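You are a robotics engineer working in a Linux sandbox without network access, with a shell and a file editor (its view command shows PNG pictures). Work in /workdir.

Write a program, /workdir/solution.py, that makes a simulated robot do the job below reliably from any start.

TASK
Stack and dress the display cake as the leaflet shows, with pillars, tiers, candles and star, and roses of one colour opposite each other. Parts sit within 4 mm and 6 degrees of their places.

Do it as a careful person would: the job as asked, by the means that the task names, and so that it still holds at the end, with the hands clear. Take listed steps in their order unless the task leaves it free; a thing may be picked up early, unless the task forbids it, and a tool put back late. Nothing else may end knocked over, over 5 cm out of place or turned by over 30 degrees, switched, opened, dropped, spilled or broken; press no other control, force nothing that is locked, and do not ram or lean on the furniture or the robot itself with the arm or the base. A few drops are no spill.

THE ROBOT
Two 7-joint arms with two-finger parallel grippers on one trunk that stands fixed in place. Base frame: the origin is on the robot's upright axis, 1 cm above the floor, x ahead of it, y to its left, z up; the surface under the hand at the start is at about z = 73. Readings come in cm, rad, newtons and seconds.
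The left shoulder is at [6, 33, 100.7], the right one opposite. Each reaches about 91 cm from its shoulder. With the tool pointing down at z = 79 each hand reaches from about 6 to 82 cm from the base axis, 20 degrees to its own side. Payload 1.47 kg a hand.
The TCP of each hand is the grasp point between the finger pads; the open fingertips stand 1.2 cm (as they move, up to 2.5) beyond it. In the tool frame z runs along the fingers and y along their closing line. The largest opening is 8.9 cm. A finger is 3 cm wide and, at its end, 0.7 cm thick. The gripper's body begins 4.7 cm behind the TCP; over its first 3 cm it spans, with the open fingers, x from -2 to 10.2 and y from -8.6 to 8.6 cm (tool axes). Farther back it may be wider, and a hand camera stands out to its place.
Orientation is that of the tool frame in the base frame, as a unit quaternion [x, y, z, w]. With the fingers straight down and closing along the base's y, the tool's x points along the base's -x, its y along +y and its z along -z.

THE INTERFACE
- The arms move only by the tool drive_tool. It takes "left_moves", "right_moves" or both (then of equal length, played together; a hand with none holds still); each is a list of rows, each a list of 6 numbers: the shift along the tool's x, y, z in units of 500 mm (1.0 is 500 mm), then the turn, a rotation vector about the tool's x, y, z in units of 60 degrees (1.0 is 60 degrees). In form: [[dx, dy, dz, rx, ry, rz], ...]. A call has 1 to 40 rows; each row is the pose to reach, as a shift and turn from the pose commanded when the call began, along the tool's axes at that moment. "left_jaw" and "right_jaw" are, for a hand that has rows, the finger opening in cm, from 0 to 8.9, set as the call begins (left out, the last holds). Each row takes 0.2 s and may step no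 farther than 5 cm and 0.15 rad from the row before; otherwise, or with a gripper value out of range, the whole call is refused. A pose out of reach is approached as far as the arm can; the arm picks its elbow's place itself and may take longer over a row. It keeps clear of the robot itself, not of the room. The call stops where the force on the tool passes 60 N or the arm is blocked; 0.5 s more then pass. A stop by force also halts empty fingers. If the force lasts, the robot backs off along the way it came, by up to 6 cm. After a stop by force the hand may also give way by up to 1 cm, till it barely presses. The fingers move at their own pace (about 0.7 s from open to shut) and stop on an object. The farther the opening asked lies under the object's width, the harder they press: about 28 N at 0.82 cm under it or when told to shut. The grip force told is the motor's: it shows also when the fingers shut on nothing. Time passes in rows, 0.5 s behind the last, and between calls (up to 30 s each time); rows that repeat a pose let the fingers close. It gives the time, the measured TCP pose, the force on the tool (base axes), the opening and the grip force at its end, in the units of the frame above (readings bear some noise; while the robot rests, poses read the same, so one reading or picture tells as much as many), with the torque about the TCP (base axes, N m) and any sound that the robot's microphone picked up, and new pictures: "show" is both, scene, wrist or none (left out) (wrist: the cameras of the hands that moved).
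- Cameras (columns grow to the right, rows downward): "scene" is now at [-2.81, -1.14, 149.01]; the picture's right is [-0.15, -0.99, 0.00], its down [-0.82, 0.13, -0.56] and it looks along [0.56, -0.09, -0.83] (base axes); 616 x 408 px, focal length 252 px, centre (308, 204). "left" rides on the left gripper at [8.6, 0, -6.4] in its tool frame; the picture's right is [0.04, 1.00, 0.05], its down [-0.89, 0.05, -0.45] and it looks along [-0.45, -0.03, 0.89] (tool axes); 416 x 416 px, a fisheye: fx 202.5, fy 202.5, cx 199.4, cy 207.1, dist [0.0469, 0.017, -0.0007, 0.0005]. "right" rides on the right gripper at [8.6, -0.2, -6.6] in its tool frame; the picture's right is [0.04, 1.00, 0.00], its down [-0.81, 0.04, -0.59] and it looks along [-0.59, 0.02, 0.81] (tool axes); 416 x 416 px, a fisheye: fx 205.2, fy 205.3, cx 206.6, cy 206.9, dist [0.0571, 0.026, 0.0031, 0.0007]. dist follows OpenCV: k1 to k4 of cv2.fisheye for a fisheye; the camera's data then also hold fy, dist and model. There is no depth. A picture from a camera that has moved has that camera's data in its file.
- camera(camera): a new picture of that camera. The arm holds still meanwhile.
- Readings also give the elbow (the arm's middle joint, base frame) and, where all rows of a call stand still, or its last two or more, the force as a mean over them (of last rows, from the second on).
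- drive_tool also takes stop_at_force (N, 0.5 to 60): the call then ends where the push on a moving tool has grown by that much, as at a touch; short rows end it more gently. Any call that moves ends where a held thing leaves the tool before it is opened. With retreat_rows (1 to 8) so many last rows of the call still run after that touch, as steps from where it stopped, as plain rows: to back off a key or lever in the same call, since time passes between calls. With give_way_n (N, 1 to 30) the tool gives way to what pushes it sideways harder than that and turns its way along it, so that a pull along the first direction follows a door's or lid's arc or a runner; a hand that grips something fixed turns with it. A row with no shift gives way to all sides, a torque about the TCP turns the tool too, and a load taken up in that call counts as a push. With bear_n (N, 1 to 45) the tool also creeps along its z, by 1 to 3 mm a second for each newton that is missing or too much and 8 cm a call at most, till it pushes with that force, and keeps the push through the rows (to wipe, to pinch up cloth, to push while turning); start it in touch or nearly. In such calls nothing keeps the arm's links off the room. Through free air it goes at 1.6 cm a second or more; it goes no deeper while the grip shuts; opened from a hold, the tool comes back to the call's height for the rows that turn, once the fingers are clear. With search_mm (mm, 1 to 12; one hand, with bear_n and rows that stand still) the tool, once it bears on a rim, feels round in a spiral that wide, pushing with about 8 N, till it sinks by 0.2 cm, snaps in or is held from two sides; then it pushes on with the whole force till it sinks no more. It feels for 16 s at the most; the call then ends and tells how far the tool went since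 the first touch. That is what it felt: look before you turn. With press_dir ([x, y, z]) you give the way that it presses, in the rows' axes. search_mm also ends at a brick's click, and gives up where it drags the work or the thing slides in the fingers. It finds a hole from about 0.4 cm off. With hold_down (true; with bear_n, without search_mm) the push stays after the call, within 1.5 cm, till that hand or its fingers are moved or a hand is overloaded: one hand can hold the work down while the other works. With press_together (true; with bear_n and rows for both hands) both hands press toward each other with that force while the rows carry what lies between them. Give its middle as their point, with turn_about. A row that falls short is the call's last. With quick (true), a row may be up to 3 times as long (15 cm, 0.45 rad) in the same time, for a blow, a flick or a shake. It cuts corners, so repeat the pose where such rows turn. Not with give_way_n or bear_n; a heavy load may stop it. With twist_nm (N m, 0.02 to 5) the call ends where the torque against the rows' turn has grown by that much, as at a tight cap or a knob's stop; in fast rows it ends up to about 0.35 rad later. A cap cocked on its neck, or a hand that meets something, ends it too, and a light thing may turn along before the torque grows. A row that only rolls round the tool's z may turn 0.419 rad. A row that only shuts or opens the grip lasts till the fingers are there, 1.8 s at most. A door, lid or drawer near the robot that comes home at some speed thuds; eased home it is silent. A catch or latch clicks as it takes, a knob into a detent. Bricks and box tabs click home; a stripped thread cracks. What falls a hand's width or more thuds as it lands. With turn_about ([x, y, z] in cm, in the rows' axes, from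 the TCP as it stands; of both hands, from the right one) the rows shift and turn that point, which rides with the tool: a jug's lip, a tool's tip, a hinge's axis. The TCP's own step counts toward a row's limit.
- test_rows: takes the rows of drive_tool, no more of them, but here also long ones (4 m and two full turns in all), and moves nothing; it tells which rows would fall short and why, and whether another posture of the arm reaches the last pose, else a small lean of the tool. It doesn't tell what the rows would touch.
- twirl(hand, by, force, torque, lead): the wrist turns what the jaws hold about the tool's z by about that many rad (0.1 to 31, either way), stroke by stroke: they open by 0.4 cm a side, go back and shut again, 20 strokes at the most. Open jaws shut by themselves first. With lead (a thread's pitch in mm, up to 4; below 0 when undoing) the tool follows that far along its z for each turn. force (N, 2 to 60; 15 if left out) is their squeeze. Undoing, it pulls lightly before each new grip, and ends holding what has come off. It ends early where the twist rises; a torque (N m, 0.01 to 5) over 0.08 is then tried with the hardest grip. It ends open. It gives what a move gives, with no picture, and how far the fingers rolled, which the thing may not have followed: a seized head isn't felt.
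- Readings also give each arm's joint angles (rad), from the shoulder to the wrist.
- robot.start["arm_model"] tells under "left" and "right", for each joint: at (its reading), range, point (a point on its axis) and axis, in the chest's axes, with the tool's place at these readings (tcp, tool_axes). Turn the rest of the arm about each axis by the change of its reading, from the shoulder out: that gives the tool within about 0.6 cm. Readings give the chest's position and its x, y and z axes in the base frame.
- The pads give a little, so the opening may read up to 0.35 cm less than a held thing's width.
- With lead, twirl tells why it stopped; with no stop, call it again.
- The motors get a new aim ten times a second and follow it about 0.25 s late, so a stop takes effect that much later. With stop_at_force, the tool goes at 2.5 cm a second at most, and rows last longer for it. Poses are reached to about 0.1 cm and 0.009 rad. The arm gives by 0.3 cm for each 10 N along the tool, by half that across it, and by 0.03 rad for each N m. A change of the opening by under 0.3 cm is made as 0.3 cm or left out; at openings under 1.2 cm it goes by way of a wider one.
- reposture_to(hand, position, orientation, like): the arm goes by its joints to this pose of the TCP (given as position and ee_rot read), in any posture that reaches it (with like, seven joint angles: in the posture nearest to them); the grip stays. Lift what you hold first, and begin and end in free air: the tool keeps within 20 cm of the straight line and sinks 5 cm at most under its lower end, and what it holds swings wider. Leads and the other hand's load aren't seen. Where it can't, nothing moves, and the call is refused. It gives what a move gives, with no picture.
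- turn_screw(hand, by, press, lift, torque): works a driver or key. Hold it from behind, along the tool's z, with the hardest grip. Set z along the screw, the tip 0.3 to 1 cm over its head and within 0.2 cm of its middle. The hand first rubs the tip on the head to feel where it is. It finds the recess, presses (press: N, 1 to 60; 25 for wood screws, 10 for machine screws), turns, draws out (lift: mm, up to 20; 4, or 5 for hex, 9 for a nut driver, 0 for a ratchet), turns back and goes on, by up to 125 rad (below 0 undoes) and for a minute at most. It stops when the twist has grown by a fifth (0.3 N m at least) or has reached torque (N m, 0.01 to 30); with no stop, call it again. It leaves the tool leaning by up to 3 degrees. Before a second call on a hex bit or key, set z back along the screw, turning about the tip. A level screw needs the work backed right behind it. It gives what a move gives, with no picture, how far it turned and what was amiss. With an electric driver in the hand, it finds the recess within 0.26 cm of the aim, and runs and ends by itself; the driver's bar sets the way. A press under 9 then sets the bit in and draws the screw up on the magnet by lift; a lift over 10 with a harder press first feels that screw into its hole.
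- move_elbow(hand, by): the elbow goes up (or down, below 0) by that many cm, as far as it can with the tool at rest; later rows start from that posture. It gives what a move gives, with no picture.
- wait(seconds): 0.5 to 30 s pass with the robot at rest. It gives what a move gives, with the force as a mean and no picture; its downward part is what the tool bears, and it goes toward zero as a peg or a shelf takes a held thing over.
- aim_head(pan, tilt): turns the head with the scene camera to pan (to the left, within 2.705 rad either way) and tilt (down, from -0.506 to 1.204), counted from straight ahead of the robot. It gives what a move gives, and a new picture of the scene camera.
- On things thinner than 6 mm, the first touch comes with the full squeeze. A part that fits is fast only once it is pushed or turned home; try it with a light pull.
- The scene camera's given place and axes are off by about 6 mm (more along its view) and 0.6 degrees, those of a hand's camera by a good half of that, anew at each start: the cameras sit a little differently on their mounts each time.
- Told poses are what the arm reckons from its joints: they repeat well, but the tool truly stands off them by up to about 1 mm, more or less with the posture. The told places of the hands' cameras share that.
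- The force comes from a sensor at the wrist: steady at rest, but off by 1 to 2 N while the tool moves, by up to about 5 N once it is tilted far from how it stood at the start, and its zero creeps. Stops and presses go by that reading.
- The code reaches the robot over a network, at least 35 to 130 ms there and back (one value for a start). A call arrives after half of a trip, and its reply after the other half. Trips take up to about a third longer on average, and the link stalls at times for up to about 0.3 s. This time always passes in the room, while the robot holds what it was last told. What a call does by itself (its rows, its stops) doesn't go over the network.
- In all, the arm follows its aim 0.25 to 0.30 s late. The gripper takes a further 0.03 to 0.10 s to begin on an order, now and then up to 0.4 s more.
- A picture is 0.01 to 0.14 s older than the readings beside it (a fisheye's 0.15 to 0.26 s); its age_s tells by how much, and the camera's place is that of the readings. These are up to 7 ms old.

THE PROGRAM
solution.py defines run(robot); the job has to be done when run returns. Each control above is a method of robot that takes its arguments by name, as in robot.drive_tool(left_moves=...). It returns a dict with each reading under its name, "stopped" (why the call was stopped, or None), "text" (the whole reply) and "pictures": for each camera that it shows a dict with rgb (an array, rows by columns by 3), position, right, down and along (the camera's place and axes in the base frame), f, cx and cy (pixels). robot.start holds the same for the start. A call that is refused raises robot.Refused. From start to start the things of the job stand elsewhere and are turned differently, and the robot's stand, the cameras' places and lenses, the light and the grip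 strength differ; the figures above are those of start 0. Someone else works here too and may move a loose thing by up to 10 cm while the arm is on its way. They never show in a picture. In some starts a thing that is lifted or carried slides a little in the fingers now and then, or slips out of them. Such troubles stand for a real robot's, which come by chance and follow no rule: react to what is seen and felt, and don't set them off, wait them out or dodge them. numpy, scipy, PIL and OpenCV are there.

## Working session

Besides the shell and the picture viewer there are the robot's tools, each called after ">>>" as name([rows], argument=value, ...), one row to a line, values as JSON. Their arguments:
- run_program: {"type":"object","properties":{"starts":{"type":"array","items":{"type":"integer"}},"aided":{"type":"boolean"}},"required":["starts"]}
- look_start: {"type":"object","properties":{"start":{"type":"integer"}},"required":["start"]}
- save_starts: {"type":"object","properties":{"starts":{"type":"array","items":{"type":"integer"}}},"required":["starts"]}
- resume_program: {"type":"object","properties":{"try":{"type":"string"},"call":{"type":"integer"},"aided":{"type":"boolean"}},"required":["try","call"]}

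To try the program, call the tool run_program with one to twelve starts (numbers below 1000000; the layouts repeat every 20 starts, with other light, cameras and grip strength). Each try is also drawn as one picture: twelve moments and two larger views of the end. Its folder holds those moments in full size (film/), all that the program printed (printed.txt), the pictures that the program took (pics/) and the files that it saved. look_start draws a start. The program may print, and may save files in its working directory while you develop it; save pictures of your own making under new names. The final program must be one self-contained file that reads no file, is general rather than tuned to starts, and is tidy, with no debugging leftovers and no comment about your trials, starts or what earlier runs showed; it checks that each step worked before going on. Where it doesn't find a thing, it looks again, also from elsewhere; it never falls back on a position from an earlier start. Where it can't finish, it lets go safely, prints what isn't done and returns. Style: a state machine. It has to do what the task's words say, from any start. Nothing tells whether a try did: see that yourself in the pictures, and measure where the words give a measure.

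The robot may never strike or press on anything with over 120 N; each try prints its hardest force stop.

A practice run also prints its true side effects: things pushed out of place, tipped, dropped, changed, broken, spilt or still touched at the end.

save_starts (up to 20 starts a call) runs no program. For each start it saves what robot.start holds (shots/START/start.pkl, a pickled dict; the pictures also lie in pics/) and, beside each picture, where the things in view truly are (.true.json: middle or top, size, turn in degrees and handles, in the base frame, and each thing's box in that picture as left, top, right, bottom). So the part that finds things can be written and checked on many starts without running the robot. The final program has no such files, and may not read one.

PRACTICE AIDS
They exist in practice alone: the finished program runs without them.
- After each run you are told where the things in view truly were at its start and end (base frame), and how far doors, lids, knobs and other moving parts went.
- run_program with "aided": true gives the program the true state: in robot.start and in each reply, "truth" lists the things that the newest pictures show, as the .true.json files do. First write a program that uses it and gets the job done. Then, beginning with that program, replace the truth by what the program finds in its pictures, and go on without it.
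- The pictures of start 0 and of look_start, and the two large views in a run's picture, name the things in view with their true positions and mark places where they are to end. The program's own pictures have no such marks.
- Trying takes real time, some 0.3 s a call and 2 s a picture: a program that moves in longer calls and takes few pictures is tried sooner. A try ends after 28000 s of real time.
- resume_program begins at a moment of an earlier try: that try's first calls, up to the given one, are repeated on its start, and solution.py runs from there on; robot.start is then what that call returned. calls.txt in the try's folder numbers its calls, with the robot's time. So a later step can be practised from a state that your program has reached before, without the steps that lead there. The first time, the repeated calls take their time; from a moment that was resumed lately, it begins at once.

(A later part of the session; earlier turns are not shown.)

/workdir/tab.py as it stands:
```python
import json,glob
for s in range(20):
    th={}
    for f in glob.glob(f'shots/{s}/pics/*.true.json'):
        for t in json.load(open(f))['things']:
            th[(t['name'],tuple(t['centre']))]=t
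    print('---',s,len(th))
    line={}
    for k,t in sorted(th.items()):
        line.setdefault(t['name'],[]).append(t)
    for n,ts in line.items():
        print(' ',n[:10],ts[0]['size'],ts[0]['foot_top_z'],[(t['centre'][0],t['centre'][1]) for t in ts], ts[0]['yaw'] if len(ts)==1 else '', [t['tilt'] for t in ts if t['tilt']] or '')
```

```bash
cd /workdir && cat dev/cam.py dev/kin.py dev/base.py dev/rect.py dev/t3.py dev/t5.py dev/show.py dev/mont.py; cat solution.py
```

```text
import numpy as np, cv2, pickle, json, glob
def project(c,P):
    d=np.asarray(P,float)-np.asarray(c['position'])
    x,y,z=d@np.asarray(c['right']),d@np.asarray(c['down']),d@np.asarray(c['along'])
    if 'dist' in c:
        r=np.hypot(x,y)+1e-12; t=np.arctan2(r,z); k=c['dist']
        td=t*(1+k[0]*t**2+k[1]*t**4+k[2]*t**6+k[3]*t**8)
        return np.stack([c['cx']+c['f']*td*x/r,c['cy']+c['fy']*td*y/r],-1)
    return np.stack([c['cx']+c['f']*x/z,c['cy']+c['f']*y/z],-1)
def ray(c,uv):
    uv=np.asarray(uv,float)
    x=(uv[...,0]-c['cx'])/c['f']; y=(uv[...,1]-c['cy'])/c.get('fy',c['f'])
    if 'dist' in c:
        td=np.hypot(x,y)+1e-12; t=td.copy(); k=c['dist']
        for _ in range(20): t=td/(1+k[0]*t**2+k[1]*t**4+k[2]*t**6+k[3]*t**8)
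        x,y,z=np.sin(t)*x/td,np.sin(t)*y/td,np.cos(t)
    else: z=np.ones_like(x)
    d=x[...,None]*np.asarray(c['right'])+y[...,None]*np.asarray(c['down'])+z[...,None]*np.asarray(c['along'])
    return d/np.linalg.norm(d,axis=-1,keepdims=True)
def onz(c,uv,z):
    d=ray(c,uv); p=np.asarray(c['position']); return p+d*((z-p[2])/d[...,2])[...,None]
def start(s): return pickle.load(open(f'/workdir/shots/{s}/start.pkl','rb'))
def truth(s):
    th={}
    for f in glob.glob(f'/workdir/shots/{s}/pics/*.true.json'):
        for t in json.load(open(f))['things']: th[(t['name'],tuple(t['centre']))]=t
    return list(th.values())
def load(path):
    c=json.load(open(path[:-4]+'.json')); c['rgb']=cv2.imread(path)[...,::-1].copy(); return c
import numpy as np
from scipy.spatial.transform import Rotation as Rot
def skew(a): return np.array([[0,-a[2],a[1]],[a[2],0,-a[0]],[-a[1],a[0],0]])
class Chain:
    def __init__(s,start,hand):
        m=start['arm_model'][hand]; C=np.array(start['chest axes']).T; o=np.array(start['chest position'])
        s.at=np.array(m['at']); s.lo,s.hi=np.array(m['range']).T
        s.pts=np.array(m['point'])@C.T+o; ax=np.array(m['axis'])@C.T; s.ax=ax/np.linalg.norm(ax,axis=1,keepdims=True)
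        s.tcp=C@np.array(m['tcp'])+o; s.R=C@np.array(m['tool_axes']).T
        s.K=[skew(a) for a in s.ax]
    def fk(s,q):
        q=np.atleast_2d(q); n=len(q); R=np.tile(np.eye(3),(n,1,1)); t=np.zeros((n,3)); P=[];A=[]
        for i in range(7):
            p=R@s.pts[i]+t; P.append(p); A.append(R@s.ax[i])
            d=(q[:,i]-s.at[i])[:,None,None]
            R=R@(np.eye(3)+np.sin(d)*s.K[i]+(1-np.cos(d))*(s.K[i]@s.K[i])); t=p-R@s.pts[i]
        return R@s.tcp+t,R@s.R,np.stack(P,1),np.stack(A,1)
    def step(s,q,p,R,W=None):
        tp,tR,P,A=s.fk(q)
        J=np.concatenate([np.cross(A,tp[:,None]-P),A*30],2).transpose(0,2,1)
        e=np.concatenate([p-tp,30*Rot.from_matrix(R@tR.transpose(0,2,1)).as_rotvec()],1)
        JT=J.transpose(0,2,1)
        return (JT@np.linalg.solve(J@JT+1e-2*np.eye(6),e[...,None]))[...,0]
    def ik(s,p,R,q0,elbow_y,it=60):
        q=np.atleast_2d(np.array(q0,float)).copy()
        for _ in range(it):
            tp,tR,P,A=s.fk(q)
            Je=np.cross(A,P[:,3:4]-P)[...,1]*(np.arange(7)<3)
            J=np.concatenate([np.cross(A,tp[:,None]-P),A*30,Je[...,None]*0.5],2).transpose(0,2,1)
            e=np.concatenate([p-tp,30*Rot.from_matrix(R@tR.transpose(0,2,1)).as_rotvec(),0.5*(elbow_y-P[:,3,1:2])],1)
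            JT=J.transpose(0,2,1)
            d=(JT@np.linalg.solve(J@JT+2*np.eye(7),e[...,None]))[...,0]
            q+=d*np.minimum(1,0.3/(1e-9+np.abs(d).max(1,keepdims=True)))
        q[:,6]=(q[:,6]+np.pi)%(2*np.pi)-np.pi
        return q,np.linalg.norm(e[:,:6],axis=1)
    def ik1(s,p,R,hand,it=40):
        w=p-25*R[:,2]-s.pts[0]; h=np.arctan2(w[1],w[0]); rho=np.hypot(*w[:2])
        sg=1 if hand=='right' else -1
        j1=np.interp(rho,[45,60],[min(h,0)-0.25,max(h,0.1)]) if hand=='right' else h
        yaw=np.arctan2(-R[0,1],R[1,1])
        q=np.array([[sg*j1,0.2,sg*(h-j1),1.8,0,1.0,(sg*(h-yaw))%(2*np.pi)-np.pi]])
        for _ in range(it):
            tp,tR,P,A=s.fk(q)
            J=np.concatenate([np.cross(A,tp[:,None]-P),A*30],2).transpose(0,2,1); J[:,:,0]=0
            e=np.concatenate([p-tp,30*Rot.from_matrix(R@tR.transpose(0,2,1)).as_rotvec()],1)
            JT=J.transpose(0,2,1)
            d=(JT@np.linalg.solve(J@JT+1*np.eye(6),e[...,None]))[...,0]
            q+=d*np.minimum(1,0.3/(1e-9+np.abs(d).max(1,keepdims=True)))
        q[:,6]=(q[:,6]+np.pi)%(2*np.pi)-np.pi
        return q,np.linalg.norm(e,axis=1)
import numpy as np, pickle, cv2
from scipy.spatial.transform import Rotation as Rot
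DOWN=np.array([[-1.,0,0],[0,1,0],[0,0,-1]])
def Rz(a): return Rot.from_euler('z',a,degrees=True).as_matrix()
def Ry(a): return Rot.from_euler('y',a,degrees=True).as_matrix()
def ori(yaw=0,pitch=0): return Rz(yaw)@Ry(-pitch)@DOWN
class R:
    def __init__(s,robot):
        s.r=robot; s.last=robot.start; s.log=[]
    def pose(s,h):
        return np.array(s.last[h+'_position'],float),Rot.from_quat(s.last[h+'_ee_rot']).as_matrix()
    def go(s,h,p,Rm=None,step=4,jaw=None,**kw):
        p0,R0=s.pose(h)
        if Rm is None: Rm=R0
        d=R0.T@(np.array(p,float)-p0); rv=Rot.from_matrix(R0.T@Rm).as_rotvec()
        n=int(max(1,np.ceil(np.linalg.norm(d)/step),np.ceil(np.linalg.norm(rv)/0.13)))
        rows=[list(map(float,np.r_[d*(i+1)/n/50,rv*(i+1)/n/np.radians(60)])) for i in range(n)]
        a={h+'_moves':rows}
        if jaw is not None: a[h+'_jaw']=jaw
        s.last=s.r.drive_tool(**a,**kw)
        print(h,np.round(p,2),'->',s.last[h+'_position'],s.last[h+'_ee_rot'],s.last['stopped'],s.last[h+'_contact_force'],s.last[h+'_finger_gap'],s.last[h+'_finger_force'],s.last[h+'_joint angles'])
        return s.last
    def pic(s,c):
        r=s.r.camera(camera=c); s.log.append({k:v for k,v in r.items()}); return r
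    def save(s): pickle.dump(s.log,open('log.pkl','wb'))
from cam import *; from kin import *
cal=pickle.load(open('cal0.pkl','rb'))
def fix(c,x):
    M=np.stack([c['right'],c['down'],c['along']],1); M2=M@Rot.from_rotvec(x[3:6]).as_matrix()
    d=dict(c); d['position']=c['position']+M@x[:3]; d['right'],d['down'],d['along']=M2.T
    return d
def rect(c,o,u,v,ur,vr,k,grid=1,gam=0.7):
    U,V=np.meshgrid(np.arange(*ur,1/k),np.arange(*vr,1/k))
    uv=project(c,np.array(o)+U[...,None]*np.array(u)+V[...,None]*np.array(v)).astype(np.float32)
    im=cv2.remap(c['rgb'][...,::-1].copy(),uv[...,0],uv[...,1],cv2.INTER_CUBIC)
    im=(255*(im/255)**gam).astype(np.uint8); ov=im.copy()
    for a in np.arange(np.ceil(ur[0]/grid)*grid,ur[1],grid):
        x=int(round((a-ur[0])*k)); cv2.line(ov,(x,0),(x,9999),(255,80,0),1); cv2.putText(im,f'{a:g}',(x+1,10),0,0.35,(0,0,200),1)
    for a in np.arange(np.ceil(vr[0]/grid)*grid,vr[1],grid):
        y=int(round((a-vr[0])*k)); cv2.line(ov,(0,y),(9999,y),(255,80,0),1); cv2.putText(im,f'{a:g}',(1,y-1),0,0.35,(0,0,200),1)
    return cv2.addWeighted(im,.72,ov,.28,0)
def hs(ims):
    H=max(i.shape[0] for i in ims); return np.hstack([cv2.copyMakeBorder(i,0,H-i.shape[0],0,4,0) for i in ims])
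def vs(ims):
    W=max(i.shape[1] for i in ims); return np.vstack([cv2.copyMakeBorder(i,0,4,0,W-i.shape[1],0) for i in ims])
if __name__=='__main__':
    L=pickle.load(open('../runs/004_start0/log.pkl','rb'))
    def g(i,ur,vr,k,dy=0,grid=1):
        c=fix(L[i][3],cal['left']); return rect(c,np.array(L[i][2]['right_position'])+[0,dy,0],[-1,0,0],[0,0,-1],ur,vr,k,grid)
    a=hs([g(21,(-8,16),(-30,4),20,0,2),g(25,(-10,10),(-30,4),20,0,2),g(22,(-10,10),(-30,4),20,0,2),g(33,(-7,7),(-9,4),40,1)])
    b=hs([g(39,(-3,3),(-2,9.5),70),g(53,(-3,3),(-2,9.5),70),g(60,(-3.5,3.5),(-2,9.5),70)])
    cv2.imwrite('../pics/m.png',vs([a,b]))
from cam import *; from kin import *
from scipy.optimize import least_squares
from scipy.ndimage import map_coordinates, gaussian_filter1d
import sys
L=pickle.load(open('../runs/004_start0/log.pkl','rb'))
def holes(x):
    cx,cy,z,yaw,r1,r2=x
    a=yaw+np.arange(8)*np.pi/4; r=np.array([r1,r2]*4)
    return np.stack([cx+r*np.cos(a),cy+r*np.sin(a),z+0*a],1)
def find(c,P,rad):
    g=(c['rgb'].astype(float)/255).mean(2)
    P=P.copy(); a=np.linspace(0,2*np.pi,32,endpoint=False); U=np.stack([np.cos(a),np.sin(a),0*a],1)
    o=np.arange(-1,1.001,.04); X,Y=np.meshgrid(o,o); G=np.stack([X,Y,0*X],-1)
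    uv=project(c,P+G); v=map_coordinates(g,[uv[...,1],uv[...,0]],order=1)
    bg=np.percentile(v,75); m=v<0.65*bg
    if m.sum()<20 or m[0].any() or m[-1].any() or m[:,0].any() or m[:,-1].any(): return None
    P+=G[m].mean(0)
    for it in range(3):
        rr=np.arange(rad-.22,rad+.22,.01)
        uv=project(c,P+U[:,None]*rr[:,None]); v=map_coordinates(g,[uv[...,1],uv[...,0]],order=3)
        d=np.maximum(np.gradient(v,axis=1),0)**3; e=(d*rr).sum(1)/d.sum(1)
        s=np.linalg.lstsq(np.c_[U[:,:2],a*0+1],e,rcond=None)[0]; P[:2]+=s[:2]
    return project(c,P),s[2]
def fix(c,x):
    M=np.stack([c['right'],c['down'],c['along']],1); M2=M@Rot.from_rotvec(x[3:6]).as_matrix()
    d=dict(c); d['position']=c['position']+M@x[:3]; d['right'],d['down'],d['along']=M2.T
    if len(x)>6: d['f']=c['f']*(1+x[6]); d['fy']=c['fy']*(1+x[6]); d['cx']=c['cx']+x[7]; d['cy']=c['cy']+x[8]
    return d
out={}
for h in ('right','left'):
    x0=np.array([55.7,-5.3,80.8,np.radians(-65),7,4.45]); obs=[]
    for tag,cn,rd,c,_ in L:
        if tag=='cal' and cn==h:
            f=[(i,find(c,P,[.27,.52][i%2])) for i,P in enumerate(holes(x0))]; f=[(i,u) for i,u in f if u is not None]
            obs.append((c,[i for i,u in f],np.array([u[0] for i,u in f])))
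            Rt=Rot.from_quat(rd[h+'_ee_rot']).as_matrix(); M=np.stack([c['right'],c['down'],c['along']],1)
            print(len(f),np.round([u[1] for i,u in f][:3],2),np.round(Rt.T@(c['position']-rd[h+'_position']),3),np.round(Rot.from_matrix(Rt.T@M).as_rotvec(),4))
    for n in (9,6):
        def res(x): return np.concatenate([(project(fix(c,x[6:]),holes(x[:6])[i])-uv).ravel() for c,i,uv in obs])
        s=least_squares(res,np.r_[x0,np.zeros(n)])
        sd=np.sqrt(np.diag(np.linalg.inv(s.jac.T@s.jac)))*s.fun.std()
        print(h,n,'rms',s.fun.std().round(3),np.round(s.x,3),np.round(sd,3))
    out[h]=s.x[6:]
    for c,i,uv in obs: print(np.round((onz(fix(c,s.x[6:]),uv,s.x[2])-holes(s.x[:6])[i]).mean(0)[:2],3),end='')
    print()
pickle.dump(out,open('cal0.pkl','wb'))
from rect import *
import cam as CM
exec(open('../src/00_head.py').read()); exec(open('../src/20_shapes.py').read())
NAMES={'bottom cake tier':'bottom tier','middle cake tier':'middle tier','top cake tier':'top tier','cake pillar':'pillar','cake candle':'candle','star topper':'star','red sugar rose':'red rose','yellow sugar rose':'yellow rose'}
S={n:Shape(n,1.051) for n in KINDS}
A=pickle.load(open('../runs/004_start0/log.pkl','rb'));B=pickle.load(open('../runs/005_start0/log.pkl','rb'))
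def ov(c,name,P,size=450):
    c=dict(c)
    sh=S[name]; i=sh.contour((np.linalg.inv(P)@np.r_[c['position'],1])[:3]); uv=CM.project(c,apply(P,sh.points[i]))
    m=(uv.max(0)+uv.min(0))/2; w=(uv.max(0)-uv.min(0)).max()*.55+4; k=size/2/w
    im=cv2.warpAffine(c['rgb'][...,::-1].copy(),np.array([[-k,0,size/2+k*m[0]],[0,-k,size/2+k*m[1]]]),(size,size),flags=cv2.INTER_CUBIC)
    im=(255*(im/255)**.7).astype(np.uint8)
    for p in size/2-k*(uv-m): cv2.circle(im,tuple(np.round(p).astype(int)),1,(0,255,0),-1)
    return im
def f(e): return fix(e[3],cal[e[1]])
def ld(n): 
    c=load(f'../runs/003_start0/pics/{n}.png'); c['position']=np.array(c['position']); return fix(c,cal[n[4:]])
def T(x,y,z,a=0): return pose((x,y,z))@turn('z',a)
z=73.04
ims=[ov(f(B[4]),'bottom tier',T(55.72,-5.24,z,-65.3)),ov(ld('038_right'),'bottom tier',T(55.7,-5.2,z,-65.3)),ov(ld('043_left'),'middle tier',T(39.9,19.1,z,-164)),ov(f(B[44]),'middle tier',T(39.9,19.1,z,-164)),
ov(f(A[42]),'top tier',T(37.73,-2.25,z)),ov(f(A[43]),'top tier',T(37.73,-2.25,z)),ov(f(B[14]),'pillar',T(56.6,17.8,74)),ov(ld('046_left'),'pillar',T(62.9,18.7,74)),
ov(f(A[50]),'candle',T(56.6,-20.87,73.88)),ov(f(A[55]),'star',T(63.7,-25,74.2,-120)),ov(ld('031_right'),'star',T(63.7,-25,74.2,-120)),ov(f(A[36]),'red rose',T(41.6,-10.3,z)),
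ov(ld('028_right'),'red rose',T(42.9,-27.05,z)),ov(ld('028_right'),'red rose',T(38.7,-34.55,z)),ov(ld('026_right'),'red rose',T(42.9,-27.05,z)),ov(f(A[34]),'red rose',T(41.6,-10.3,z))]
cv2.imwrite('../pics/m.png',vs([hs(ims[i:i+4]) for i in range(0,16,4)]))
import sys,pickle,cv2,numpy as np,re
# show.py run regex cols scale [crop]
L=pickle.load(open(f'/workdir/runs/{sys.argv[1]}/log.pkl','rb')); cols=int(sys.argv[3]); sc=float(sys.argv[4]); ims=[]
for i,e in enumerate(L):
    tag,c,p=e[0],e[1],e[3]
    if re.search(sys.argv[2],f'{i} {tag} {c}'):
        im=p['rgb'][...,::-1]
        if c!='scene': im=im[::-1,::-1]
        if len(sys.argv)>5:
            x0,y0,x1,y1=map(int,sys.argv[5].split(',')); im=im[y0:y1,x0:x1]
        im=cv2.resize(im,None,fx=sc,fy=sc,interpolation=cv2.INTER_CUBIC); cv2.putText(im,f'{i} {tag} {c}',(3,14),0,0.5,(0,255,0),1); ims.append(im)
H=max(i.shape[0] for i in ims);W=max(i.shape[1] for i in ims)
ims=[cv2.copyMakeBorder(i,0,H-i.shape[0],0,W-i.shape[1],0) for i in ims]
while len(ims)%cols: ims.append(ims[0]*0)
cv2.imwrite('/workdir/pics/m.png',np.vstack([np.hstack(ims[i:i+cols]) for i in range(0,len(ims),cols)]))
import sys,cv2,numpy as np
# mont.py out cols scale rot files...
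out=sys.argv[1]; cols=int(sys.argv[2]); sc=float(sys.argv[3]); rot=int(sys.argv[4])
ims=[]
for f in sys.argv[5:]:
    im=cv2.imread(f)
    if rot and 'scene' not in f: im=im[::-1,::-1].copy()
    im=cv2.resize(im,None,fx=sc,fy=sc,interpolation=cv2.INTER_CUBIC)
    cv2.putText(im,f.split('/')[-1][:-4],(3,14),0,0.5,(0,255,0),1)
    ims.append(im)
H=max(i.shape[0] for i in ims);W=max(i.shape[1] for i in ims)
ims=[cv2.copyMakeBorder(i,0,H-i.shape[0],0,W-i.shape[1],0) for i in ims]
while len(ims)%cols: ims.append(ims[0]*0)
cv2.imwrite(out,np.vstack([np.hstack(ims[i:i+cols]) for i in range(0,len(ims),cols)]))
import numpy as np, pickle, cv2
from scipy.spatial.transform import Rotation as Rot
DOWN=np.array([[-1.,0,0],[0,1,0],[0,0,-1]])
def Rz(a): return Rot.from_euler('z',a,degrees=True).as_matrix()
def Ry(a): return Rot.from_euler('y',a,degrees=True).as_matrix()
def ori(yaw=0,pitch=0): return Rz(yaw)@Ry(-pitch)@DOWN
class R:
    def __init__(s,robot):
        s.r=robot; s.last=robot.start; s.log=[]
    def pose(s,h):
        return np.array(s.last[h+'_position'],float),Rot.from_quat(s.last[h+'_ee_rot']).as_matrix()
    def go(s,h,p,Rm=None,step=4,jaw=None,**kw):
        p0,R0=s.pose(h)
        if Rm is None: Rm=R0
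        d=R0.T@(np.array(p,float)-p0); rv=Rot.from_matrix(R0.T@Rm).as_rotvec()
        n=int(max(1,np.ceil(np.linalg.norm(d)/step),np.ceil(np.linalg.norm(rv)/0.13)))
        rows=[list(map(float,np.r_[d*(i+1)/n/50,rv*(i+1)/n/np.radians(60)])) for i in range(n)]
        a={h+'_moves':rows}
        if jaw is not None: a[h+'_jaw']=jaw
        s.last=s.r.drive_tool(**a,**kw)
        print(h,np.round(p,2),'->',s.last[h+'_position'],s.last[h+'_ee_rot'],s.last['stopped'],s.last[h+'_contact_force'],s.last[h+'_finger_gap'],s.last[h+'_finger_force'],s.last[h+'_joint angles'])
        return s.last
    def pic(s,c):
        r=s.r.camera(camera=c); s.log.append({k:v for k,v in r.items()}); return r
    def save(s): pickle.dump(s.log,open('log.pkl','wb'))
import numpy as np
from scipy.spatial.transform import Rotation as Rot
def skew(a): return np.array([[0,-a[2],a[1]],[a[2],0,-a[0]],[-a[1],a[0],0]])
class Chain:
    def __init__(s,start,hand):
        m=start['arm_model'][hand]; C=np.array(start['chest axes']).T; o=np.array(start['chest position'])
        s.at=np.array(m['at']); s.lo,s.hi=np.array(m['range']).T
        s.pts=np.array(m['point'])@C.T+o; ax=np.array(m['axis'])@C.T; s.ax=ax/np.linalg.norm(ax,axis=1,keepdims=True)
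        s.tcp=C@np.array(m['tcp'])+o; s.R=C@np.array(m['tool_axes']).T
        s.K=[skew(a) for a in s.ax]
    def fk(s,q):
        q=np.atleast_2d(q); n=len(q); R=np.tile(np.eye(3),(n,1,1)); t=np.zeros((n,3)); P=[];A=[]
        for i in range(7):
            p=R@s.pts[i]+t; P.append(p); A.append(R@s.ax[i])
            d=(q[:,i]-s.at[i])[:,None,None]
            R=R@(np.eye(3)+np.sin(d)*s.K[i]+(1-np.cos(d))*(s.K[i]@s.K[i])); t=p-R@s.pts[i]
        return R@s.tcp+t,R@s.R,np.stack(P,1),np.stack(A,1)
    def step(s,q,p,R,W=None):
        tp,tR,P,A=s.fk(q)
        J=np.concatenate([np.cross(A,tp[:,None]-P),A*30],2).transpose(0,2,1)
        e=np.concatenate([p-tp,30*Rot.from_matrix(R@tR.transpose(0,2,1)).as_rotvec()],1)
        JT=J.transpose(0,2,1)
        return (JT@np.linalg.solve(J@JT+1e-2*np.eye(6),e[...,None]))[...,0]
    def ik(s,p,R,q0,elbow_y,it=60):
        q=np.atleast_2d(np.array(q0,float)).copy()
        for _ in range(it):
            tp,tR,P,A=s.fk(q)
            Je=np.cross(A,P[:,3:4]-P)[...,1]*(np.arange(7)<3)
            J=np.concatenate([np.cross(A,tp[:,None]-P),A*30,Je[...,None]*0.5],2).transpose(0,2,1)
            e=np.concatenate([p-tp,30*Rot.from_matrix(R@tR.transpose(0,2,1)).as_rotvec(),0.5*(elbow_y-P[:,3,1:2])],1)
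            JT=J.transpose(0,2,1)
            d=(JT@np.linalg.solve(J@JT+2*np.eye(7),e[...,None]))[...,0]
            q+=d*np.minimum(1,0.3/(1e-9+np.abs(d).max(1,keepdims=True)))
        q[:,6]=(q[:,6]+np.pi)%(2*np.pi)-np.pi
        return q,np.linalg.norm(e[:,:6],axis=1)
    def ik1(s,p,R,hand,it=40):
        w=p-25*R[:,2]-s.pts[0]; h=np.arctan2(w[1],w[0]); rho=np.hypot(*w[:2])
        sg=1 if hand=='right' else -1
        j1=np.interp(rho,[45,60],[min(h,0)-0.25,max(h,0.1)]) if hand=='right' else h
        yaw=np.arctan2(-R[0,1],R[1,1])
        q=np.array([[sg*j1,0.2,sg*(h-j1),1.8,0,1.0,(sg*(h-yaw))%(2*np.pi)-np.pi]])
        for _ in range(it):
            tp,tR,P,A=s.fk(q)
            J=np.concatenate([np.cross(A,tp[:,None]-P),A*30],2).transpose(0,2,1); J[:,:,0]=0
            e=np.concatenate([p-tp,30*Rot.from_matrix(R@tR.transpose(0,2,1)).as_rotvec()],1)
            JT=J.transpose(0,2,1)
            d=(JT@np.linalg.solve(J@JT+1*np.eye(6),e[...,None]))[...,0]
            q+=d*np.minimum(1,0.3/(1e-9+np.abs(d).max(1,keepdims=True)))
        q[:,6]=(q[:,6]+np.pi)%(2*np.pi)-np.pi
        return q,np.linalg.norm(e,axis=1)
def run(robot):
    r=R(robot); ch={h:Chain(robot.start,h) for h in('left','right')}
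    def jump(h,p,Rm):
        q,e=ch[h].ik1(np.array(p,float),Rm,h)
        t=r.last['clock']
        try:
            r.last=robot.reposture_to(hand=h,position=list(map(float,p)),orientation=Rot.from_matrix(Rm).as_quat().tolist(),like=q[0].tolist())
        except robot.Refused as ex: print('REF',ex); r.go(h,p,Rm); return
        print('jump',h,p,np.round(e,2),'dt',round(r.last['clock']-t,1),r.last[h+'_position'],r.last['stopped'],np.round(q[0],2),np.round(np.array(r.last[h+'_joint angles'])-q[0],2))
    def pic(c,tag):
        r.last=robot.wait(seconds=0.5); x=robot.camera(camera=c); r.log.append((tag,c,dict(r.last),x['pictures'][c],x.get('truth'))); r.save(); return x['truth']
    other={'left':'right','right':'left'}
    C={'right':np.array([55.693,-5.197,80.8]),'left':np.array([55.721,-5.239,80.8])}
    def hole(h,rad,a,dz=0): return C[h]+[rad*np.cos(np.radians(a-65.3)),rad*np.sin(np.radians(a-65.3)),dz]
    def watch(h,dz=0):
        if h=='left': jump(h,[50,20,100+dz],ori(-90,0)); jump(h,[55.7,13,97+dz],ori(-90,30))
        else: jump(h,[45,-22,100+dz],ori(70,0)); jump(h,[49,-22,97+dz],ori(70,30))
        r.go(h,r.pose(h)[0],jaw=8.9)
    def do(h,name,p,foot,z,yaw,op,cl,H,yaw2,depth,offs=(0,),side=None):
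        print('#####',name)
        jump(h,[p[0],p[1],z+12],ori(yaw,0)); r.go(h,[p[0],p[1],z+7],jaw=op); pic(h,name+'_pre')
        r.go(h,[p[0],p[1],z],ori(yaw,0),step=1); r.go(h,[p[0],p[1],z],ori(yaw,0))
        r.go(h,[p[0],p[1],z],jaw=cl); pic(h,name+'_closed')
        r.go(h,[p[0],p[1],z+1],step=.5); 
        up=max(H[2]+z-foot+4,z+13)
        r.go(h,[p[0],p[1],up],step=1); pic(h,name+'_held'); print('WEIGHT',r.last[h+'_mean force'])
        if side:
            o=other[h]; p0,R0=r.pose(o)
            if o=='right':
                jump(o,[45,-18,104],ori(75,50)); jump(h,[47.5,-6.5,107],ori(-15,0)); pic(o,name+'_side'); r.go(h,[47.5,-6.5,111]); pic(o,name+'_side')
            else:
                jump(o,[45,8,104],ori(-90,62)); jump(h,[45,-4,104],ori(0,0)); pic(o,name+'_side'); r.go(h,[45,-4,108]); pic(o,name+'_side')
            jump(o,p0+[0,0,6],R0); jump(o,p0,R0)
        T=H+[0,0,z-foot]; Rm=ori(yaw2,0)
        jump(h,[T[0],T[1],up],Rm); r.go(h,T+[0,0,1.5],Rm,step=2); tr=pic(h,name+'_hover'); pic(other[h],name+'_hover')
        t=min([t for t in tr if name in t['name']],key=lambda t:np.linalg.norm(np.array(t['centre'])-T))
        print('HELD',t,np.round(np.array(t['centre'])-r.pose(h)[0],2),'dz',round(t['foot_top_z'][0]-r.pose(h)[0][2]+z-foot,2))
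        for o in offs:
            X=T+o*Rm[:,1]
            r.go(h,X+[0,0,.8],Rm); r.go(h,X+[0,0,.8],Rm)
            r.go(h,X-[0,0,depth+.3],Rm,step=.25,stop_at_force=6)
            got=X[2]-r.pose(h)[0][2]; print('TRY',name,o,'depth',round(got,2),r.last[h+'_contact_force'],np.round(r.pose(h)[0]-X,2))
            if got>depth*.6: break
        pic(other[h],name+'_in')
        r.go(h,r.pose(h)[0],jaw=min(op,r.last[h+'_finger_gap']+1.0)); r.go(h,r.pose(h)[0]+[0,0,5],step=1); tr=pic(h,name+'_done')
        t=min([t for t in tr if name in t['name']],key=lambda t:np.linalg.norm(np.array(t['centre'])-T)); print('DONE',t,np.round(H,2))
        r.go(h,r.pose(h)[0]+[0,0,6])

    def squeeze(h,name,p,z,yaw,op,seq):
        jump(h,[p[0],p[1],z+12],ori(yaw,0)); r.go(h,[p[0],p[1],z+7],jaw=op)
        r.go(h,[p[0],p[1],z],ori(yaw,0),step=1); r.go(h,[p[0],p[1],z],ori(yaw,0))
        for j in seq:
            x=robot.drive_tool(**{h+'_moves':[[0]*6]*3,h+'_jaw':j}); print('SQ',name,j,x[h+'_finger_gap'],x[h+'_finger_force'],[l for l in x['text'].split('\n') if ':' not in l])
        r.go(h,[p[0],p[1],z],jaw=op); r.go(h,[p[0],p[1],z+5]); pic(h,name); r.go(h,[p[0],p[1],z+13])
    jump('left',[40,28,100],ori(0,0))
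    squeeze('right','top',(37.7,-2.3),77.2,0,7.5,[6.3,5.95,5.6,6.5,5.8,5.45,5.1,4.7,4.2,6.5,5.95,5.6,5.3])
    squeeze('right','top45',(37.7,-2.3),77.2,-40,7.5,[6.3,5.95,5.6,5.3,5.0,4.2])
    squeeze('right','rose',(41.6,-10.3),77.0,-10,4.5,[3.1,2.75,2.4,2.0,0])
    squeeze('right','candle',(56.6,-20.9),82.5,-10,2.5,[1.25,.8,.5,0])
    jump('right',[40,-20,100],ori(0,0))
    squeeze('left','dowel',(39.9,19.1),82.4,0,3,[1.6,1.25,.9,.5,0])
    squeeze('left','pillar',(56.6,17.8),82.5,0,3.2,[2.1,1.75,1.4,1.0,0])
    for op in (8.9,7,5,3,1.5):
        jump('left',[29.5,8,80],ori(0,0)); r.go('left',[29.5,8,77],jaw=op); r.go('left',[29.5,8,73.5],step=.15,stop_at_force=2); print('TIP',op,r.pose('left')[0][2]-73); r.go('left',[29.5,8,80])
```

View /workdir/start0/pics/000_scene.png

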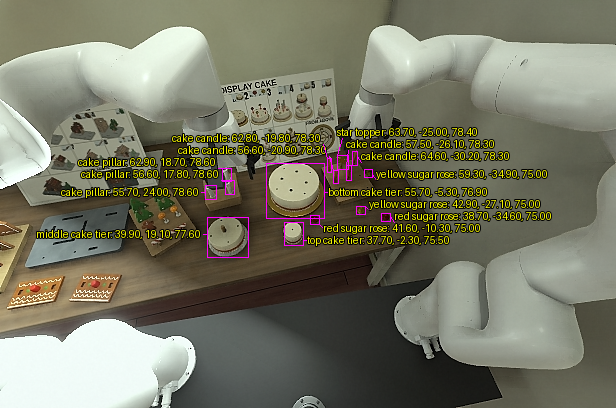

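```bash
cd /workdir/dev && python mont.py ../pics/m.png 3 1.0 0 $(for i in 0 1 2 3 4 5 6 7 8 9 10 11; do echo ../shots/$i/pics/000_scene.png; done); ls ../shots/0/pics; cd ..; python tab.py | head -80
```

```text
000_left.json
000_left.png
000_left.true.json
000_right.json
000_right.png
000_right.true.json
000_scene.json
000_scene.png
000_scene.true.json
--- 0 16
  bottom cak [22.1, 22.1, 7.8] [73.0, 80.8] [(55.7, -5.3)] -65.0 
  cake candl [1.4, 1.4, 8.8] [73.9, 82.7] [(56.6, -20.9), (57.5, -26.1), (62.8, -19.8), (64.6, -30.2)]  
  cake pilla [2.0, 2.0, 9.2] [74.0, 83.2] [(55.7, 24.0), (56.6, 17.8), (61.9, 25.0), (62.9, 18.7)]  
  middle cak [13.1, 13.1, 9.1] [73.0, 82.1] [(39.9, 19.1)] -164.0 
  red sugar  [2.9, 2.9, 3.9] [73.0, 76.9] [(38.7, -34.6), (41.6, -10.3)]  
  star toppe [4.8, 1.3, 8.3] [74.2, 82.5] [(63.7, -25.0)] -120.0 
  top cake t [5.9, 5.9, 4.8] [73.0, 77.9] [(37.7, -2.3)] 32.0 
  yellow sug [2.9, 2.9, 3.9] [73.0, 76.9] [(42.9, -27.1), (59.3, -34.9)]  
--- 1 16
  bottom cak [20.2, 20.2, 7.1] [74.9, 82.1] [(58.2, -5.3)] -91.0 
  cake candl [1.3, 1.3, 8.1] [75.7, 83.8] [(57.9, -25.2), (57.9, -20.4), (63.6, -30.1), (63.7, -20.5)]  
  cake pilla [1.8, 1.8, 8.4] [75.8, 84.2] [(41.5, 22.2), (42.5, 16.5), (47.2, 23.1), (48.1, 17.4)]  
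  middle cak [11.9, 11.9, 8.3] [74.9, 83.2] [(59.1, 18.0)] -69.0 
  red sugar  [2.7, 2.7, 3.6] [74.9, 78.5] [(71.7, 0.3), (76.4, -31.3)]  
  star toppe [4.4, 1.2, 7.6] [76.0, 83.6] [(63.6, -25.3)] 31.0 
  top cake t [5.4, 5.4, 4.4] [74.9, 79.4] [(39.8, 5.0)] -47.0 
  yellow sug [2.7, 2.7, 3.6] [74.9, 78.5] [(75.0, -5.9), (76.6, -25.3)]  
--- 2 16
  bottom cak [20.1, 20.1, 7.1] [74.3, 81.4] [(57.2, -2.9)] -95.0 
  cake candl [1.3, 1.3, 8.0] [75.1, 83.1] [(52.5, -19.2), (53.0, -23.9), (58.2, -18.6), (59.2, -28.1)]  
  cake pilla [1.8, 1.8, 8.3] [75.2, 83.5] [(38.0, 26.9), (38.4, 21.2), (43.7, 27.3), (44.1, 21.6)]  
  middle cak [11.9, 11.9, 8.2] [74.3, 82.6] [(63.6, 19.5)] -80.0 
  red sugar  [2.7, 2.7, 3.5] [74.3, 77.9] [(33.4, -8.9), (59.3, -39.7)]  
  star toppe [4.4, 1.1, 7.6] [75.4, 82.9] [(58.7, -23.4)] 168.0 
  top cake t [5.4, 5.4, 4.4] [74.3, 78.7] [(42.1, 3.2)] 155.0 
  yellow sug [2.7, 2.7, 3.5] [74.3, 77.9] [(37.2, -37.7), (42.5, -9.2)]  
--- 3 16
  bottom cak [20.1, 20.1, 7.1] [73.1, 80.2] [(52.0, -7.2)] -97.0 
  cake candl [1.3, 1.3, 8.1] [73.9, 81.9] [(46.7, -22.7), (47.4, -27.4), (52.4, -21.9), (53.8, -31.4)]  
  cake pilla [1.8, 1.8, 8.3] [74.0, 82.3] [(60.3, 8.5), (60.3, 14.3), (66.1, 8.5), (66.1, 14.3)]  
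  middle cak [11.9, 11.9, 8.2] [73.1, 81.3] [(45.8, 19.1)] -78.0 
  red sugar  [2.7, 2.7, 3.5] [73.1, 76.6] [(34.9, -31.1), (41.8, -39.0)]  
  star toppe [4.4, 1.2, 7.6] [74.2, 81.7] [(53.1, -26.6)] -102.0 
  top cake t [5.4, 5.4, 4.4] [73.1, 77.5] [(35.4, -17.2)] 179.0 
  yellow sug [2.7, 2.7, 3.5] [73.1, 76.6] [(29.6, -6.3), (65.5, -21.6)]  
--- 4 16
  bottom cak [20.1, 20.1, 7.1] [73.1, 80.2] [(53.3, -3.4)] 93.0 
  cake candl [1.3, 1.3, 8.0] [73.9, 81.9] [(60.1, -26.2), (60.4, -21.4), (65.4, -31.4), (66.2, -21.9)]  
  cake pilla [1.8, 1.8, 8.3] [74.0, 82.3] [(60.5, 22.1), (61.2, 16.4), (66.3, 22.7), (66.9, 17.0)]  
  middle cak [11.9, 11.9, 8.2] [73.1, 81.3] [(46.7, 16.4)] -94.0 
  red sugar  [2.7, 2.7, 3.5] [73.1, 76.6] [(60.0, -41.0), (62.1, -14.8)]  
  star toppe [4.4, 1.1, 7.6] [74.2, 81.7] [(65.8, -26.6)] -102.0 
  top cake t [5.4, 5.4, 4.4] [73.1, 77.5] [(40.8, -29.9)] 97.0 
  yellow sug [2.7, 2.7, 3.5] [73.1, 76.6] [(36.2, -1.2), (42.9, -21.3)]  
--- 5 16
  bottom cak [20.2, 20.2, 7.1] [74.4, 81.5] [(61.1, -4.8)] -75.0 
  cake candl [1.3, 1.3, 8.1] [75.2, 83.2] [(56.9, -22.7), (58.1, -27.4), (62.5, -21.3), (64.9, -30.6)]  
  cake pilla [1.8, 1.8, 8.4] [75.3, 83.6] [(59.9, 11.2), (60.2, 17.0), (65.7, 10.9), (66.0, 16.7)]  
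  middle cak [11.9, 11.9, 8.3] [74.4, 82.7] [(45.0, 17.8)] -66.0 
  red sugar  [2.7, 2.7, 3.6] [74.4, 78.0] [(40.3, -8.9), (55.2, -17.1)]  
  star toppe [4.4, 1.2, 7.6] [75.5, 83.0] [(63.7, -25.9)] 56.0 
  top cake t [5.4, 5.4, 4.4] [74.4, 78.8] [(42.6, -19.4)] -110.0 
  yellow sug [2.7, 2.7, 3.6] [74.4, 78.0] [(45.4, 0.8), (83.9, -34.1)]  
--- 6 16
  bottom cak [20.1, 20.1, 7.1] [74.7, 81.8] [(57.2, -8.9)] -87.0 
  cake candl [1.3, 1.3, 8.1] [75.5, 83.6] [(65.8, 9.0), (67.0, 1.6), (69.0, 12.7), (73.3, 8.9)]  
  cake pilla [1.8, 1.8, 8.3] [75.6, 83.9] [(55.1, -30.9), (57.6, -25.8), (60.3, -33.5), (62.8, -28.3)]  
  middle cak [11.9, 11.9, 8.2] [74.7, 83.0] [(48.2, 15.6)] -48.0 
  red sugar  [2.7, 2.7, 3.5] [74.7, 78.3] [(44.4, -25.9), (71.0, -8.3)]  
  star toppe [4.4, 1.2, 7.6] [75.8, 83.4] [(70.2, 5.3)] -37.0 
  top cake t [5.4, 5.4, 4.4] [74.7, 79.2] [(37.9, -40.0)] -137.0 
  yellow sug [2.7, 2.7, 3.5] [74.7, 78.3] [(39.3, -3.6), (53.3, -45.1)]  
--- 7 16
  bottom cak [22.2, 22.2, 7.8] [73.9, 81.7] [(50.4, -1.1)] -105.0 
  cake candl [1.4, 1.4, 8.9] [74.8, 83.6] [(48.9, -23.3), (49.1, -18.0), (55.1, -28.8), (55.4, -18.2)]  
  cake pilla [2.0, 2.0, 9.2] [74.9, 84.1] [(45.9, 20.8), (48.2, 26.6), (51.8, 18.4), (54.1, 24.3)]  
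  middle cak [13.1, 13.1, 9.1] [73.9, 83.0] [(33.3, 20.3)] 92.0 
  red sugar  [3.0, 3.0, 3.9] [73.9, 77.8] [(32.4, -14.2), (40.2, -40.5)]  
  star toppe [4.8, 1.3, 8.4] [75.1, 83.4] [(55.3, -23.5)] -107.0 
  top cake t [5.9, 5.9, 4.9] [73.9, 78.8] [(32.2, -24.3)] 6.0 
  yellow sug [3.0, 3.0, 3.9] [73.9, 77.8] [(25.3, -15.9), (53.0, -40.5)]  
--- 8 16
  bottom cak [22.4, 22.4, 7.9] [74.1, 82.0] [(57.2, -8.9)] -100.0 
  cake candl [1.4, 1.4, 8.9] [74.9, 83.9] [(53.0, -29.7), (53.0, -24.4), (59.3, -24.3), (59.5, -35.0)]  
  cake pilla [2.0, 2.0, 9.3] [75.0, 84.3] [(59.5, 17.9), (62.4, 12.2), (65.2, 20.8), (68.1, 15.1)]  
  middle cak [13.2, 13.2, 9.2] [74.1, 83.2] [(45.5, 19.7)] -73.0 
  red sugar  [3.0, 3.0, 3.9] [74.1, 78.0] [(47.5, -41.6), (67.9, -24.1)]  
  star toppe [4.9, 1.3, 8.4] [75.2, 83.7] [(59.4, -29.6)] -14.0 
  top cake t [6.0, 6.0, 4.9] [74.1, 79.0] [(38.4, -23.3)] -162.0 
```

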